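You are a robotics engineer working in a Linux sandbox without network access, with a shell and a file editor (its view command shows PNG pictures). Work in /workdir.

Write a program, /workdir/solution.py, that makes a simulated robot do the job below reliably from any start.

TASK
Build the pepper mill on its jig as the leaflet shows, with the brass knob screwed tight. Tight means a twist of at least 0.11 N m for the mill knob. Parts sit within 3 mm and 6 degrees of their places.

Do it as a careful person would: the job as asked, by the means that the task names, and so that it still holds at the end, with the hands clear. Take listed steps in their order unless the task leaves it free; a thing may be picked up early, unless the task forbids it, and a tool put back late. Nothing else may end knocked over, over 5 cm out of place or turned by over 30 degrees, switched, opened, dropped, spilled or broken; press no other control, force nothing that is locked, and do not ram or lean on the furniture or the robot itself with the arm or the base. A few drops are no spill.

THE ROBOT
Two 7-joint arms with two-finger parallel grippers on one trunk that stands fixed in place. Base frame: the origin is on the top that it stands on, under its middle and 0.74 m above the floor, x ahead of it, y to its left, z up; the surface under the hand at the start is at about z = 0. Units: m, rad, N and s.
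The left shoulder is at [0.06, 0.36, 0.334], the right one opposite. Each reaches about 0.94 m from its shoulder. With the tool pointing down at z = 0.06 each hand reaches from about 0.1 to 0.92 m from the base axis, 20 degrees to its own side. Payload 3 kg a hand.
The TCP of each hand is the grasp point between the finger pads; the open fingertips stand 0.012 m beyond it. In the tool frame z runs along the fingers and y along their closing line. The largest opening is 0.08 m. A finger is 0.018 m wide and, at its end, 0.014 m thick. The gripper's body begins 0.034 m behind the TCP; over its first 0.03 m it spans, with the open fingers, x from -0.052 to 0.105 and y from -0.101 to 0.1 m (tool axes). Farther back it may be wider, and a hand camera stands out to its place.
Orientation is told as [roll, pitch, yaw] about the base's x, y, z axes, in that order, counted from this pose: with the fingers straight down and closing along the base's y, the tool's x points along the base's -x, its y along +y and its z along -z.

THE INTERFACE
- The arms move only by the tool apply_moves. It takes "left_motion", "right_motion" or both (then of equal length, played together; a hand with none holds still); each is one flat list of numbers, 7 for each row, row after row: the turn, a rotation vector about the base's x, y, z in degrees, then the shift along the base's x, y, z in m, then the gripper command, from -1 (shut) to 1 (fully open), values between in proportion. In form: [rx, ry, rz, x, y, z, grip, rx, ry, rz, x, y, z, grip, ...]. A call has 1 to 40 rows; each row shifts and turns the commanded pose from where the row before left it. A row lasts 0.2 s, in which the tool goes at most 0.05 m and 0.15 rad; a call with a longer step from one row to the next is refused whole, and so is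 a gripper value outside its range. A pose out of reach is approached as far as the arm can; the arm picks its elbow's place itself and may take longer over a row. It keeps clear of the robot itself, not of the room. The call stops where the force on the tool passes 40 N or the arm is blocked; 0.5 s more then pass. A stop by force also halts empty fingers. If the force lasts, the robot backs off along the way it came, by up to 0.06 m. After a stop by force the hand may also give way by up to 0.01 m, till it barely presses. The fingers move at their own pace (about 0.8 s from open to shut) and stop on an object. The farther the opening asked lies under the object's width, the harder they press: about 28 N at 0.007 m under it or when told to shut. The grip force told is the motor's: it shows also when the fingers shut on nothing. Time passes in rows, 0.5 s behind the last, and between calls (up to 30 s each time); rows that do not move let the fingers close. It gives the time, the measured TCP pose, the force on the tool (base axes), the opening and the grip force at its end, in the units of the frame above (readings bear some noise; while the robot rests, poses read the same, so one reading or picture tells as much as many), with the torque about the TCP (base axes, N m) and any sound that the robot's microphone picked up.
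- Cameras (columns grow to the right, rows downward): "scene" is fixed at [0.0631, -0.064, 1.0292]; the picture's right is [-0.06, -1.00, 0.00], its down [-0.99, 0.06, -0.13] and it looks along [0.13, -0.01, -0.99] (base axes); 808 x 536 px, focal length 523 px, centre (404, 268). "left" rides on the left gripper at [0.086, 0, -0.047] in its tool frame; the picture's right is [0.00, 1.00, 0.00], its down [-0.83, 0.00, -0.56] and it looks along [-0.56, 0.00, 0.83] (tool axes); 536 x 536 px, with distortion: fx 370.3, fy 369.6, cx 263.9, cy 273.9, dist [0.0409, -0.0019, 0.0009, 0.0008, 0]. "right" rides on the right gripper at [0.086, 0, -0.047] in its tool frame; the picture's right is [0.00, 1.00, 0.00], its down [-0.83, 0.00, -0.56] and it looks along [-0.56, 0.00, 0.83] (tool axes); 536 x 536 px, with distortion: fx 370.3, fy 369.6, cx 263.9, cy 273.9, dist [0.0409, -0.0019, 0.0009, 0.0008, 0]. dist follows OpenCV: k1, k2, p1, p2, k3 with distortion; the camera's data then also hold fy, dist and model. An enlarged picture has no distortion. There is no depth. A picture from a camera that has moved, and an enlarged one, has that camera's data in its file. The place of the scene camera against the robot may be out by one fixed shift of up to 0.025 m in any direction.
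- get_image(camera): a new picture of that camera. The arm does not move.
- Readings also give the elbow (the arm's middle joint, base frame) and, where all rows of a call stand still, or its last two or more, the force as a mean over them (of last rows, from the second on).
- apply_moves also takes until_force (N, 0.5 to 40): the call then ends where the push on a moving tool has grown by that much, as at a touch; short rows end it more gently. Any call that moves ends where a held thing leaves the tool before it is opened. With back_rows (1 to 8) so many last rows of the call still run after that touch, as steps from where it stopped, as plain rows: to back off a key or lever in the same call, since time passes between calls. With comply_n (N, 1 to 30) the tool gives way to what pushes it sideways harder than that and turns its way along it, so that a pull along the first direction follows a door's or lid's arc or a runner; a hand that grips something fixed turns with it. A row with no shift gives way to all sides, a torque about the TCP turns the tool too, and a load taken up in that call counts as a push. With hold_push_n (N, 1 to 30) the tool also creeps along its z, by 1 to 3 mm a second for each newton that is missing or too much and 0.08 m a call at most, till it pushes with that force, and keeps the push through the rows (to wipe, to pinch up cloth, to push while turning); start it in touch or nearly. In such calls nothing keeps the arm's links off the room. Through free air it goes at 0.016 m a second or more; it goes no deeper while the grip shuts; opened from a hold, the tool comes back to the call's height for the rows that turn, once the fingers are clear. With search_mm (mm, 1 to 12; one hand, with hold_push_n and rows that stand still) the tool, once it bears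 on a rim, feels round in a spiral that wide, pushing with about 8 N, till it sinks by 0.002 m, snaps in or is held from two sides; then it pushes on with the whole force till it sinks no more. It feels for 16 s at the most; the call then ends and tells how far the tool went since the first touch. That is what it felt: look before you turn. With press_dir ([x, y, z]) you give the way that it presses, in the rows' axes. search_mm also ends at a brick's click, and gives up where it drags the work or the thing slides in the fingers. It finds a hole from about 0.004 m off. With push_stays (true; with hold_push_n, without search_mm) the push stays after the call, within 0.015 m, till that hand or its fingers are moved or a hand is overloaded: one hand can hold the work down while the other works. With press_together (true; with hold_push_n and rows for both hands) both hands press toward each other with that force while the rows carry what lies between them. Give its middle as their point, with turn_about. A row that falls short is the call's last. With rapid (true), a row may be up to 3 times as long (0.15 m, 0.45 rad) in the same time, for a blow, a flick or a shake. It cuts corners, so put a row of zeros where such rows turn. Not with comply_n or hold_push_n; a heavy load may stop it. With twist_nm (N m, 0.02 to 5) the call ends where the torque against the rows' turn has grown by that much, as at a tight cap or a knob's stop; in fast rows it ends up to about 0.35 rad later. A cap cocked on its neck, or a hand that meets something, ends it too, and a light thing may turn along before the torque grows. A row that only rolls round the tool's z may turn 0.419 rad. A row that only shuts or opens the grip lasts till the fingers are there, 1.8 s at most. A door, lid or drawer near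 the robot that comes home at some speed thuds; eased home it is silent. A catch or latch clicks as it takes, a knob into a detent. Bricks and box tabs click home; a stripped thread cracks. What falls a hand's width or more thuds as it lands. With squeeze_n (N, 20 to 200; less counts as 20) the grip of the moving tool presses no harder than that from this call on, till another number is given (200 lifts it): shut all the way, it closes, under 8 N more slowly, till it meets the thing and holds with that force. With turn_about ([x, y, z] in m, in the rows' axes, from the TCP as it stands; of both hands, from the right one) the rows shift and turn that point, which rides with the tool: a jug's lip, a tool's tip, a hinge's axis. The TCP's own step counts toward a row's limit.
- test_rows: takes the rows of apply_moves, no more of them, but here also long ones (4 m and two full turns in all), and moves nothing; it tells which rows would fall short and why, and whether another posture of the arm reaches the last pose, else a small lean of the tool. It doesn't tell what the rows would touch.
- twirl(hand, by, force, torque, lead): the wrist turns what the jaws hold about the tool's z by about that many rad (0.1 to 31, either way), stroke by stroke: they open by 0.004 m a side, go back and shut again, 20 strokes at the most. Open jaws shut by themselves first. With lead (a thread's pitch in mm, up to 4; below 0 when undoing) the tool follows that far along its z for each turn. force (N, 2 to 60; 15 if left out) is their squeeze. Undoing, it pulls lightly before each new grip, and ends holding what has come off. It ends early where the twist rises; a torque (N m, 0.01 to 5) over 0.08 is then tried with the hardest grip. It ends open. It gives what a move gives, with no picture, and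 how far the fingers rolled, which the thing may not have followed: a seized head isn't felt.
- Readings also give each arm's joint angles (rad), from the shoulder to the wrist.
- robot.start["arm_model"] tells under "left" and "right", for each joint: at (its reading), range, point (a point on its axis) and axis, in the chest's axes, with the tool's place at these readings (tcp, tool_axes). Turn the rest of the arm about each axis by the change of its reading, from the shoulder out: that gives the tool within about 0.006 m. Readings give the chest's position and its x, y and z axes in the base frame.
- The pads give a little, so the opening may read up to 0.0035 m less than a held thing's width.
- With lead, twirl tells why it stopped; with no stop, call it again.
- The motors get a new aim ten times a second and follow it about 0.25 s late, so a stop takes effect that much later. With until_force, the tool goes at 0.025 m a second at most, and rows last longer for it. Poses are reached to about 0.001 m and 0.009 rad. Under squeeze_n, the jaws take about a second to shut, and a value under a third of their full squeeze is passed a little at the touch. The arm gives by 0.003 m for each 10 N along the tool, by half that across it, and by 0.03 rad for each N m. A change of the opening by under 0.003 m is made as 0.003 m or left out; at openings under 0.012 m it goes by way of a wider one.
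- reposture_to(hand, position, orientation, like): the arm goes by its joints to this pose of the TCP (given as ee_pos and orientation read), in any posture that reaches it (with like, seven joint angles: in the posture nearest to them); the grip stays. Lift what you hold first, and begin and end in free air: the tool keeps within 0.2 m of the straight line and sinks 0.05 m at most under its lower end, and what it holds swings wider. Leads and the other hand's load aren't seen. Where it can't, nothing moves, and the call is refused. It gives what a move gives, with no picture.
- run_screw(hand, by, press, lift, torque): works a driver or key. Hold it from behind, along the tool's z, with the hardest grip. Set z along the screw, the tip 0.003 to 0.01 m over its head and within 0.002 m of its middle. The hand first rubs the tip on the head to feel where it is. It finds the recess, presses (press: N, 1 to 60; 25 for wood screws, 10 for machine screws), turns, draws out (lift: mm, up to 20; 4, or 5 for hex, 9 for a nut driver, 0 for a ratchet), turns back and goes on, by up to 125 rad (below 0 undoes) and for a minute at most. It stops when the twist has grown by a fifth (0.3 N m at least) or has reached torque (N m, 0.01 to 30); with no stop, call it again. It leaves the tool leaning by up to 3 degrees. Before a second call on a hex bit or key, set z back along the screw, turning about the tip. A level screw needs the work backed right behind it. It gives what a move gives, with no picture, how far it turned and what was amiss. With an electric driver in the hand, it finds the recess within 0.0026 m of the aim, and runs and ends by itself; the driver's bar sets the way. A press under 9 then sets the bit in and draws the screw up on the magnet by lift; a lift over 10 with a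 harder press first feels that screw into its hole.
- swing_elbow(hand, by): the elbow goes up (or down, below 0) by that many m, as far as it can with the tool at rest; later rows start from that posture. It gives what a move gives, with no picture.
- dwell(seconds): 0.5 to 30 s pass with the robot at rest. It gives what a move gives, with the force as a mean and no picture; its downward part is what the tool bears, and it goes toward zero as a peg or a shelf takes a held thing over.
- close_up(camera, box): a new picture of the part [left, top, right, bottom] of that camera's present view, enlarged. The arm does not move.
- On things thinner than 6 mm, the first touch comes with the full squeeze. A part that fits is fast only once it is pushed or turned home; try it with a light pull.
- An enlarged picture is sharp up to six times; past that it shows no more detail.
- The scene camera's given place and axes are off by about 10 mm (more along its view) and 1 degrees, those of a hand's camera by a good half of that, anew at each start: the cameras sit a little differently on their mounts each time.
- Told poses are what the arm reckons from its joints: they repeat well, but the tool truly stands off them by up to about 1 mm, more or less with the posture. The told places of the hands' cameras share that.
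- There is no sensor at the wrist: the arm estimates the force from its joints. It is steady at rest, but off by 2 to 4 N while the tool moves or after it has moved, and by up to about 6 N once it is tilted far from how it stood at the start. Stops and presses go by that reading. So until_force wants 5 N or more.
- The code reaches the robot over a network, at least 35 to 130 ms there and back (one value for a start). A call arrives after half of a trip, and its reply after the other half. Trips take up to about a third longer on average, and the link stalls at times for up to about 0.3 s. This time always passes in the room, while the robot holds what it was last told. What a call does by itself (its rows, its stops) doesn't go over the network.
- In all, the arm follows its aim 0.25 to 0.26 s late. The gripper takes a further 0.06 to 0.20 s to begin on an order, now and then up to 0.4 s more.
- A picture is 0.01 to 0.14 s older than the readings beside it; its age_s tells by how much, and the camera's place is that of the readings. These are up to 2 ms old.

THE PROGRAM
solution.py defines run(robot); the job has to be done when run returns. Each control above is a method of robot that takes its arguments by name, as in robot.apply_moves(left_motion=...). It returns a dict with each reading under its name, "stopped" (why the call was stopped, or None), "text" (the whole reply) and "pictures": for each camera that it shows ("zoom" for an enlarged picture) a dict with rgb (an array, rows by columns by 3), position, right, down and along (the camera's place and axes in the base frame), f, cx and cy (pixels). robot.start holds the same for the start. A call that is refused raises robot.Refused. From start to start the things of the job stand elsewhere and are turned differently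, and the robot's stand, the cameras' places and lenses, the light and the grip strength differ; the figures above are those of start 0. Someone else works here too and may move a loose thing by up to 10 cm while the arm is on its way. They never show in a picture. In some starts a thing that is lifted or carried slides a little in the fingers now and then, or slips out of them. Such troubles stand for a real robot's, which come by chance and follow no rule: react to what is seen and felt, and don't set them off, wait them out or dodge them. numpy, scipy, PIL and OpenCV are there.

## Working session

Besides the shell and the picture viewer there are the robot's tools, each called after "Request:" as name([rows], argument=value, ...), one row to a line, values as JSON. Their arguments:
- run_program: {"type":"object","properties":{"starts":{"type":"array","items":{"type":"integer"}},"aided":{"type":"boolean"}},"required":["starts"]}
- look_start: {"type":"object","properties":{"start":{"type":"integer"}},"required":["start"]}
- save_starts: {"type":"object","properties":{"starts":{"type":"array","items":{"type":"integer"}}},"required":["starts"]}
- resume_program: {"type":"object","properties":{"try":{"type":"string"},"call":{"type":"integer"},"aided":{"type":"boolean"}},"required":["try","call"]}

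Start 0 reads:
t: 0.0
left_ee_pos: [0.5033, 0.2453, 0.2539]
left_orientation: [0.0, 0.0, 0.0]
left_wrist_force: [0.0, 0.0, 0.0]
left_torque: [0.0, 0.0, 0.0]
left_finger_gap: 0.0799
left_gripper_force: 0.0
left_joint angles: [0.009, -0.166, 0.244, 2.471, 0.054, 0.831, 0.213]
left_elbow: [0.0862, 0.34, 0.659]
right_ee_pos: [0.6292, -0.2351, 0.3444]
right_orientation: [0.0, 0.0, 0.0]
right_wrist_force: [0.0, 0.0, 0.0]
right_torque: [0.0, 0.0, 0.0]
right_finger_gap: 0.0799
right_gripper_force: 0.1
right_joint angles: [0.126, 0.096, 0.094, 1.916, -0.009, 1.129, 0.223]
right_elbow: [0.1701, -0.338, 0.6409]
chest position: [0.0001, 0.0001, 0.334]
chest axes: [[1.0, 0.0, 0.0], [0.0, 1.0, 0.0], [0.0, 0.0, 1.0]]
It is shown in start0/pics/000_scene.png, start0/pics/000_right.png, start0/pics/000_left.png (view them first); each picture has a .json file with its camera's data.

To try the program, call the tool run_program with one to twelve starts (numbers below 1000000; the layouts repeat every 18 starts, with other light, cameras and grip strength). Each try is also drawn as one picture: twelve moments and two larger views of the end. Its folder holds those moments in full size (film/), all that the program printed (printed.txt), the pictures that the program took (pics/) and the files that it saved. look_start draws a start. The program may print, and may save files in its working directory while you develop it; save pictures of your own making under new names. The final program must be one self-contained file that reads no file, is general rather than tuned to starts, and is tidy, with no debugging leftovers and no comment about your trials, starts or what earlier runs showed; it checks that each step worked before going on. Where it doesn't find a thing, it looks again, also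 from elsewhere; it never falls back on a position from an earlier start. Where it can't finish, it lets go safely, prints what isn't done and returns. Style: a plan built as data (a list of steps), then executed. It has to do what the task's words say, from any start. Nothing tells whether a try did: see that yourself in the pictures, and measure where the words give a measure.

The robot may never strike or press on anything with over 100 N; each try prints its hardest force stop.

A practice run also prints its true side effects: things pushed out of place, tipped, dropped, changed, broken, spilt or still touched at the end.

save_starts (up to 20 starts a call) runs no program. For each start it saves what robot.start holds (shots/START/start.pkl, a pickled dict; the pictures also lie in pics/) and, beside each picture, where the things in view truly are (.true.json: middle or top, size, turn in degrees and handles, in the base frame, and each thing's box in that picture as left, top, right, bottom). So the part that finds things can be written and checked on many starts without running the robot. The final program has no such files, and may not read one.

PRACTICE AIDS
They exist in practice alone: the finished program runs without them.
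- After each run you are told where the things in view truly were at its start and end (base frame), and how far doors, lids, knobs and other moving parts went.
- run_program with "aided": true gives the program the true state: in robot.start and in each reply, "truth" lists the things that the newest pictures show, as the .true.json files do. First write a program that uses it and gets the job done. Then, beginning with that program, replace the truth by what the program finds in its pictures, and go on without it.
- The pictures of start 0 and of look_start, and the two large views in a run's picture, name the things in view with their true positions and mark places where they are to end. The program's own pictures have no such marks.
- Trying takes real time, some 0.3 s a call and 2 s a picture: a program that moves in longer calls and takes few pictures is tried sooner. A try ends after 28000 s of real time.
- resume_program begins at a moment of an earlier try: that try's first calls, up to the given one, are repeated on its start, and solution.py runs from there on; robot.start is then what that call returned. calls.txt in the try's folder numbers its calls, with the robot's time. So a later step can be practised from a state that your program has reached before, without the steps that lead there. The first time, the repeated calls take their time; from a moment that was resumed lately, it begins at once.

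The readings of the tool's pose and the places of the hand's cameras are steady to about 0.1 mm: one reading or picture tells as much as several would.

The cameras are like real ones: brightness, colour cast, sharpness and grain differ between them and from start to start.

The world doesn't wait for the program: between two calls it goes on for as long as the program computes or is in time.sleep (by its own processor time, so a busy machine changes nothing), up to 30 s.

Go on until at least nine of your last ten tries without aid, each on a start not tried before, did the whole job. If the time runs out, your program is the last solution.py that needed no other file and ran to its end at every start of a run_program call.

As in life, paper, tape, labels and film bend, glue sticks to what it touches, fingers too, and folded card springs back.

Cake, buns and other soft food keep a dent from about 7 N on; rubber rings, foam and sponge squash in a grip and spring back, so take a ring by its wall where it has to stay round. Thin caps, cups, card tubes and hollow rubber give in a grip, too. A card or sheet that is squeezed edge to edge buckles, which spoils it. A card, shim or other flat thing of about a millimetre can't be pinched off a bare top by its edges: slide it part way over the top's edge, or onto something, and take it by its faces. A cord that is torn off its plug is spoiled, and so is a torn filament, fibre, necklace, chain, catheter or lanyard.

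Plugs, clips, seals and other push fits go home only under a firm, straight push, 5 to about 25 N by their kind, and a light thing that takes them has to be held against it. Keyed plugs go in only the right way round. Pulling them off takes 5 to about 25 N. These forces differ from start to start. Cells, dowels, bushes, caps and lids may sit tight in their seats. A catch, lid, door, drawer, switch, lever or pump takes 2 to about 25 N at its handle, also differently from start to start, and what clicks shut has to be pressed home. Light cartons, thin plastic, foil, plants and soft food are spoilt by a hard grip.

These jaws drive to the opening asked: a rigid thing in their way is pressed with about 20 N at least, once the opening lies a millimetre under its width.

```bash
cd /workdir; ls -laR . | head -60; for f in start0/pics/*.json; do echo $f; cat $f; echo; done; nproc; free -g; python3 -c "import cv2, scipy, numpy; print(cv2.__version__, scipy.__version__, numpy.__version__)"
```

```text
.:
total 16
drwxr-xr-x  4 agent agent 4096 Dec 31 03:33 .
drwxr-xr-x 22 root  root  4096 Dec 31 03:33 ..
drwxr-xr-x  2 agent agent 4096 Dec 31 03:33 pics
drwxr-xr-x  3 agent agent 4096 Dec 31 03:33 start0

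./pics:
total 8
drwxr-xr-x 2 agent agent 4096 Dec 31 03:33 .
drwxr-xr-x 4 agent agent 4096 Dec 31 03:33 ..

./start0:
total 12
drwxr-xr-x 3 agent agent 4096 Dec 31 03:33 .
drwxr-xr-x 4 agent agent 4096 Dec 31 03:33 ..
drwxr-xr-x 2 agent agent 4096 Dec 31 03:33 pics

./start0/pics:
total 1228
drwxr-xr-x 2 agent agent   4096 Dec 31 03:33 .
drwxr-xr-x 3 agent agent   4096 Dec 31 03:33 ..
-rw-r--r-- 1 agent agent    273 Jan  1  1970 000_left.json
-rw-r--r-- 1 agent agent 299296 Jan  1  1970 000_left.png
-rw-r--r-- 1 agent agent    274 Jan  1  1970 000_right.json
-rw-r--r-- 1 agent agent 289414 Jan  1  1970 000_right.png
-rw-r--r-- 1 agent agent    196 Jan  1  1970 000_scene.json
-rw-r--r-- 1 agent agent 639600 Jan  1  1970 000_scene.png
start0/pics/000_left.json
{"position": [0.417, 0.2456, 0.3012], "right": [0.001, 1.0, -0.0007], "down": [0.8264, -0.0004, 0.5632], "along": [0.5632, -0.0011, -0.8264], "f": 370.3, "cx": 263.9, "cy": 273.9, "fy": 369.6, "dist": [0.0409, -0.0019, 0.0009, 0.0008, 0], "model": "radial", "age_s": 0.028}
start0/pics/000_right.json
{"position": [0.5441, -0.2354, 0.3915], "right": [0.0015, 1.0, -0.0009], "down": [0.8264, -0.0008, 0.563], "along": [0.563, -0.0016, -0.8264], "f": 370.3, "cx": 263.9, "cy": 273.9, "fy": 369.6, "dist": [0.0409, -0.0019, 0.0009, 0.0008, 0], "model": "radial", "age_s": 0.049}
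start0/pics/000_scene.json
{"position": [0.0631, -0.064, 1.0292], "right": [-0.063, -0.998, 0.0], "down": [-0.9891, 0.0624, -0.1337], "along": [0.1334, -0.0084, -0.991], "f": 523.4, "cx": 404.0, "cy": 268.0, "age_s": 0.072}
2
               total        used        free      shared  buff/cache   available
Mem:               3           0           3           0           0           3
Swap:              0           0           0
4.12.0 1.16.1 2.3.5
```

View /workdir/start0/pics/000_scene.png

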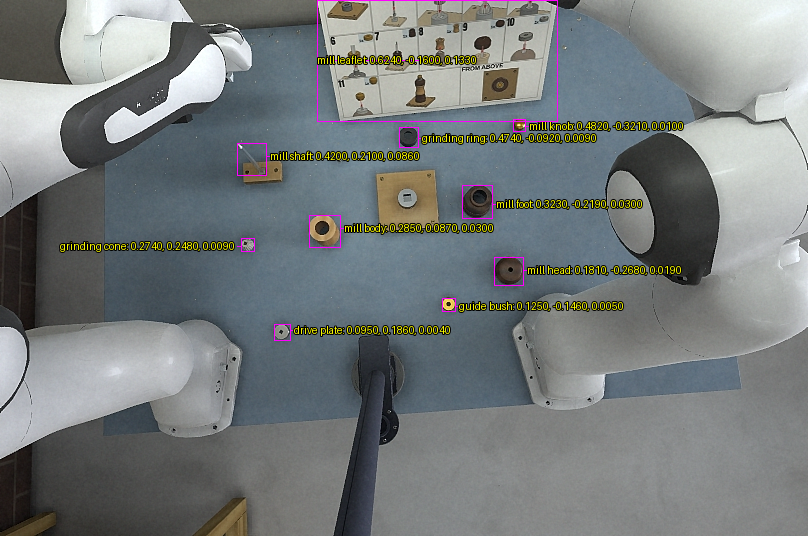

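View /workdir/start0/pics/000_right.png

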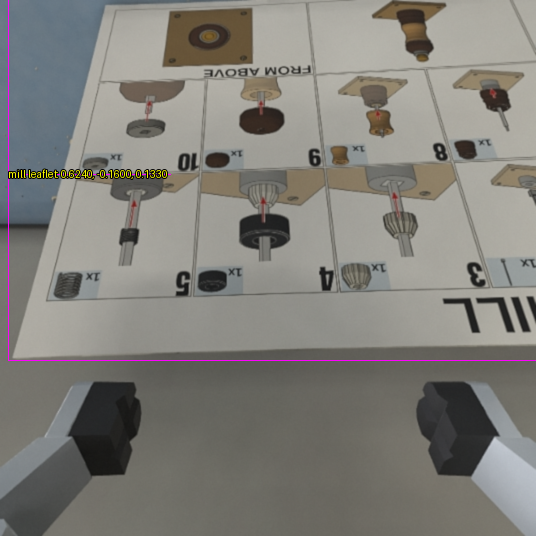

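View /workdir/start0/pics/000_left.png

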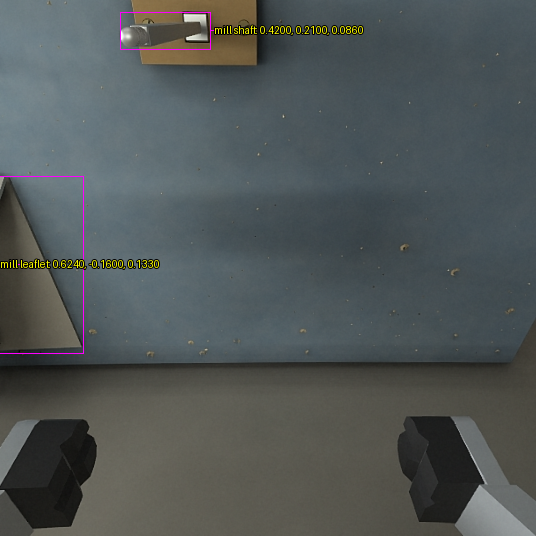

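Request:
save_starts(starts=[0,1,2,3,4,5,6,7,8,9,10,11,12,13,14,15,16,17])

```text
shots/0: start.pkl, pics/000_scene.true.json, pics/000_right.true.json, pics/000_left.true.json
shots/1: start.pkl, pics/000_scene.true.json, pics/000_right.true.json, pics/000_left.true.json
shots/2: start.pkl, pics/000_scene.true.json, pics/000_right.true.json, pics/000_left.true.json
shots/3: start.pkl, pics/000_scene.true.json, pics/000_right.true.json, pics/000_left.true.json
shots/4: start.pkl, pics/000_scene.true.json, pics/000_right.true.json, pics/000_left.true.json
shots/5: start.pkl, pics/000_scene.true.json, pics/000_right.true.json, pics/000_left.true.json
shots/6: start.pkl, pics/000_scene.true.json, pics/000_right.true.json, pics/000_left.true.json
shots/7: start.pkl, pics/000_scene.true.json, pics/000_right.true.json, pics/000_left.true.json
shots/8: start.pkl, pics/000_scene.true.json, pics/000_right.true.json, pics/000_left.true.json
shots/9: start.pkl, pics/000_scene.true.json, pics/000_right.true.json, pics/000_left.true.json
shots/10: start.pkl, pics/000_scene.true.json, pics/000_right.true.json, pics/000_left.true.json
shots/11: start.pkl, pics/000_scene.true.json, pics/000_right.true.json, pics/000_left.true.json
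shots/12: start.pkl, pics/000_scene.true.json, pics/000_right.true.json, pics/000_left.true.json
shots/13: start.pkl, pics/000_scene.true.json, pics/000_right.true.json, pics/000_left.true.json
shots/14: start.pkl, pics/000_scene.true.json, pics/000_right.true.json, pics/000_left.true.json
shots/15: start.pkl, pics/000_scene.true.json, pics/000_right.true.json, pics/000_left.true.json
shots/16: start.pkl, pics/000_scene.true.json, pics/000_right.true.json, pics/000_left.true.json
shots/17: start.pkl, pics/000_scene.true.json, pics/000_right.true.json, pics/000_left.true.json
```

```bash
cd /workdir; ls shots/0 shots/0/pics; cat shots/0/pics/000_scene.true.json; echo; python3 -c "
import pickle
d=pickle.load(open('shots/0/start.pkl','rb'))
for k,v in d.items():
    if k=='pictures':
        for c,p in v.items(): print(c,{a:(b if a!='rgb' else b.shape) for a,b in p.items()})
    else: print(k,repr(v))
"
```

```text
shots/0:
pics
start.pkl

shots/0/pics:
000_left.json
000_left.png
000_left.true.json
000_right.json
000_right.png
000_right.true.json
000_scene.json
000_scene.png
000_scene.true.json
{"time_s": 0.0, "things": [{"name": "mill shaft", "centre": [0.42, 0.21, 0.086], "size": [0.014, 0.014, 0.161], "yaw": -90.0, "tilt": 0, "foot_top_z": [0.006, 0.167], "box": [237, 143, 266, 175]}, {"name": "grinding cone", "centre": [0.274, 0.248, 0.009], "size": [0.024, 0.024, 0.018], "yaw": 67.0, "tilt": 0, "foot_top_z": [0.0, 0.018], "box": [241, 238, 254, 251]}, {"name": "grinding ring", "centre": [0.474, -0.092, 0.009], "size": [0.038, 0.038, 0.018], "yaw": 122.0, "tilt": 0, "foot_top_z": [0.0, 0.018], "box": [399, 127, 418, 147]}, {"name": "guide bush", "centre": [0.125, -0.146, 0.005], "size": [0.026, 0.026, 0.009], "yaw": -6.0, "tilt": 0, "foot_top_z": [0.0, 0.009], "box":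 [442, 298, 455, 311]}, {"name": "mill foot", "centre": [0.323, -0.219, 0.03], "size": [0.058, 0.058, 0.06], "yaw": -60.0, "tilt": 0, "foot_top_z": [0.0, 0.06], "box": [462, 185, 492, 218]}, {"name": "mill body", "centre": [0.285, 0.087, 0.03], "size": [0.051, 0.051, 0.06], "yaw": -150.0, "tilt": 0, "foot_top_z": [0.0, 0.06], "box": [309, 215, 340, 247]}, {"name": "mill head", "centre": [0.181, -0.268, 0.019], "size": [0.055, 0.055, 0.038], "yaw": 142.0, "tilt": 0, "foot_top_z": [0.0, 0.039], "box": [494, 257, 523, 285]}, {"name": "drive plate", "centre": [0.095, 0.186, 0.004], "size": [0.03, 0.03, 0.008], "yaw": 54.0, "tilt": 0, "foot_top_z": [0.0, 0.009], "box": [274, 324, 290, 340]}, {"name": "mill knob", "centre": [0.482, -0.321, 0.01], "size": [0.022, 0.022, 0.02], "yaw": 93.0, "tilt": 0, "foot_top_z": [0.0, 0.02], "box": [513, 119, 525, 131]}, {"name": "mill leaflet", "centre": [0.624, -0.16, 0.133], "size": [0.42, 0.193, 0.265], "yaw": -88.0, "tilt": 0, "foot_top_z": [0.0, 0.265], "box": [317, 0, 557, 121]}]}
stopped None
text 't: 0.0\nleft_ee_pos: [0.5033, 0.2453, 0.2539]\nleft_orientation: [0.0, 0.0, 0.0]\nleft_wrist_force: [0.0, 0.0, 0.0]\nleft_torque: [0.0, 0.0, 0.0]\nleft_finger_gap: 0.0799\nleft_gripper_force: 0.0\nleft_joint angles: [0.009, -0.166, 0.244, 2.471, 0.054, 0.831, 0.213]\nleft_elbow: [0.0862, 0.34, 0.659]\nright_ee_pos: [0.6292, -0.2351, 0.3444]\nright_orientation: [0.0, 0.0, 0.0]\nright_wrist_force: [0.0, 0.0, 0.0]\nright_torque: [0.0, 0.0, 0.0]\nright_finger_gap: 0.0799\nright_gripper_force: 0.1\nright_joint angles: [0.126, 0.096, 0.094, 1.916, -0.009, 1.129, 0.223]\nright_elbow: [0.1701, -0.338, 0.6409]\nchest position: [0.0001, 0.0001, 0.334]\nchest axes: [[1.0, 0.0, 0.0], [0.0, 1.0, 0.0], [0.0, 0.0, 1.0]]'
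t 0.0
left_ee_pos [0.5033, 0.2453, 0.2539]
left_orientation [0.0, 0.0, 0.0]
left_wrist_force [0.0, 0.0, 0.0]
left_torque [0.0, 0.0, 0.0]
left_finger_gap 0.0799
left_gripper_force 0.0
left_joint angles [0.009, -0.166, 0.244, 2.471, 0.054, 0.831, 0.213]
left_elbow [0.0862, 0.34, 0.659]
right_ee_pos [0.6292, -0.2351, 0.3444]
right_orientation [0.0, 0.0, 0.0]
right_wrist_force [0.0, 0.0, 0.0]
right_torque [0.0, 0.0, 0.0]
right_finger_gap 0.0799
right_gripper_force 0.1
right_joint angles [0.126, 0.096, 0.094, 1.916, -0.009, 1.129, 0.223]
right_elbow [0.1701, -0.338, 0.6409]
chest position [0.0001, 0.0001, 0.334]
chest axes [[1.0, 0.0, 0.0], [0.0, 1.0, 0.0], [0.0, 0.0, 1.0]]
scene {'position': array([ 0.0631, -0.064 ,  1.0292]), 'right': array([-0.063, -0.998,  0.   ]), 'down': array([-0.9891,  0.0624, -0.1337]), 'along': array([ 0.1334, -0.0084, -0.991 ]), 'f': 523.4, 'cx': 404.0, 'cy': 268.0, 'age_s': 0.072, 'rgb': (536, 808, 3)}
right {'position': array([ 0.5441, -0.2354,  0.3915]), 'right': array([ 1.5e-03,  1.0e+00, -9.0e-04]), 'down': array([ 8.264e-01, -8.000e-04,  5.630e-01]), 'along': array([ 0.563 , -0.0016, -0.8264]), 'f': 370.3, 'cx': 263.9, 'cy': 273.9, 'fy': 369.6, 'dist': array([ 0.0409, -0.0019,  0.0009,  0.0008,  0.    ]), 'model': 'radial', 'age_s': 0.049, 'rgb': (536, 536, 3)}
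left {'position': array([0.417 , 0.2456, 0.3012]), 'right': array([ 1.e-03,  1.e+00, -7.e-04]), 'down': array([ 8.264e-01, -4.000e-04,  5.632e-01]), 'along': array([ 0.5632, -0.0011, -0.8264]), 'f': 370.3, 'cx': 263.9, 'cy': 273.9, 'fy': 369.6, 'dist': array([ 0.0409, -0.0019,  0.0009,  0.0008,  0.    ]), 'model': 'radial', 'age_s': 0.028, 'rgb': (536, 536, 3)}
arm_model {'left': {'at': [0.00838, -0.16633, 0.24347, 2.47226, 0.05376, 0.8313, 0.21258], 'range': [[-2.86234, 2.86234], [-1.72788, 1.72788], [-2.86234, 2.86234], [0.10472, 3.03687], [-2.86234, 2.86234], [-0.57596, 3.12414], [-3.64774, 2.07694]], 'point': [[0.06, 0.36, 0.0], [0.06, 0.36, 0.0], [0.0077, 0.3604, 0.3117], [0.0865, 0.3399, 0.3249], [0.4172, 0.264, 0.1271], [0.4172, 0.264, 0.1271], [0.5033, 0.2455, 0.0201]], 'axis': [[0.0, 0.0, -1.0], [0.0085, 1.0, 0.0], [0.1655, -0.0014, -0.9862], [0.246, 0.9685, 0.0399], [-0.7224, 0.1557, 0.6737], [0.2108, 0.9775, 0.0001], [-0.0003, -0.0001, 1.0]], 'slides': [False, False, False, False, False, False, False], 'tcp': [0.5033, 0.2455, -0.0799], 'tool_axes': [[-1.0, -0.0002, -0.0003], [-0.0002, 1.0, 0.0001], [0.0003, 0.0001, -1.0]]}, 'right': {'at': [0.12531, 0.09582, 0.0939, 1.91637, -0.0096, 1.1294, 0.22323], 'range': [[-2.86234, 2.86234], [-1.72788, 1.72788], [-2.86234, 2.86234], [0.10472, 3.03687], [-2.86234, 2.86234], [-0.57596, 3.12414], [-3.64774, 2.07694]], 'point': [[0.06, -0.36, 0.0], [0.06, -0.36, 0.0], [0.09, -0.3562, 0.3146], [0.1702, -0.3383, 0.3067], [0.5433, -0.2545, 0.2174], [0.5433, -0.2545, 0.2174], [0.6292, -0.235, 0.1104]], 'axis': [[0.0, 0.0, 1.0], [-0.125, 0.9922, 0.0], [0.095, 0.012, 0.9954], [-0.2171, 0.9761, 0.009], [0.8819, 0.2001, -0.4269], [-0.2211, 0.9753, 0.0004], [0.0003, 0.0004, -1.0]], 'slides': [False, False, False, False, False, False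, False], 'tcp': [0.6292, -0.235, 0.0104], 'tool_axes': [[-1.0, 0.0004, -0.0003], [0.0004, 1.0, 0.0004], [0.0003, 0.0004, -1.0]]}}
```

```bash
cd /workdir; python3 -c "
from PIL import Image
for s in range(3):
    M=Image.new('RGB',(808*2,536*3))
    for i in range(6):
        M.paste(Image.open(f'shots/{s*6+i}/pics/000_scene.png'),((i%2)*808,(i//2)*536))
    M.save(f'/tmp/m{s}.png')
"
```

```text
(no output)
```

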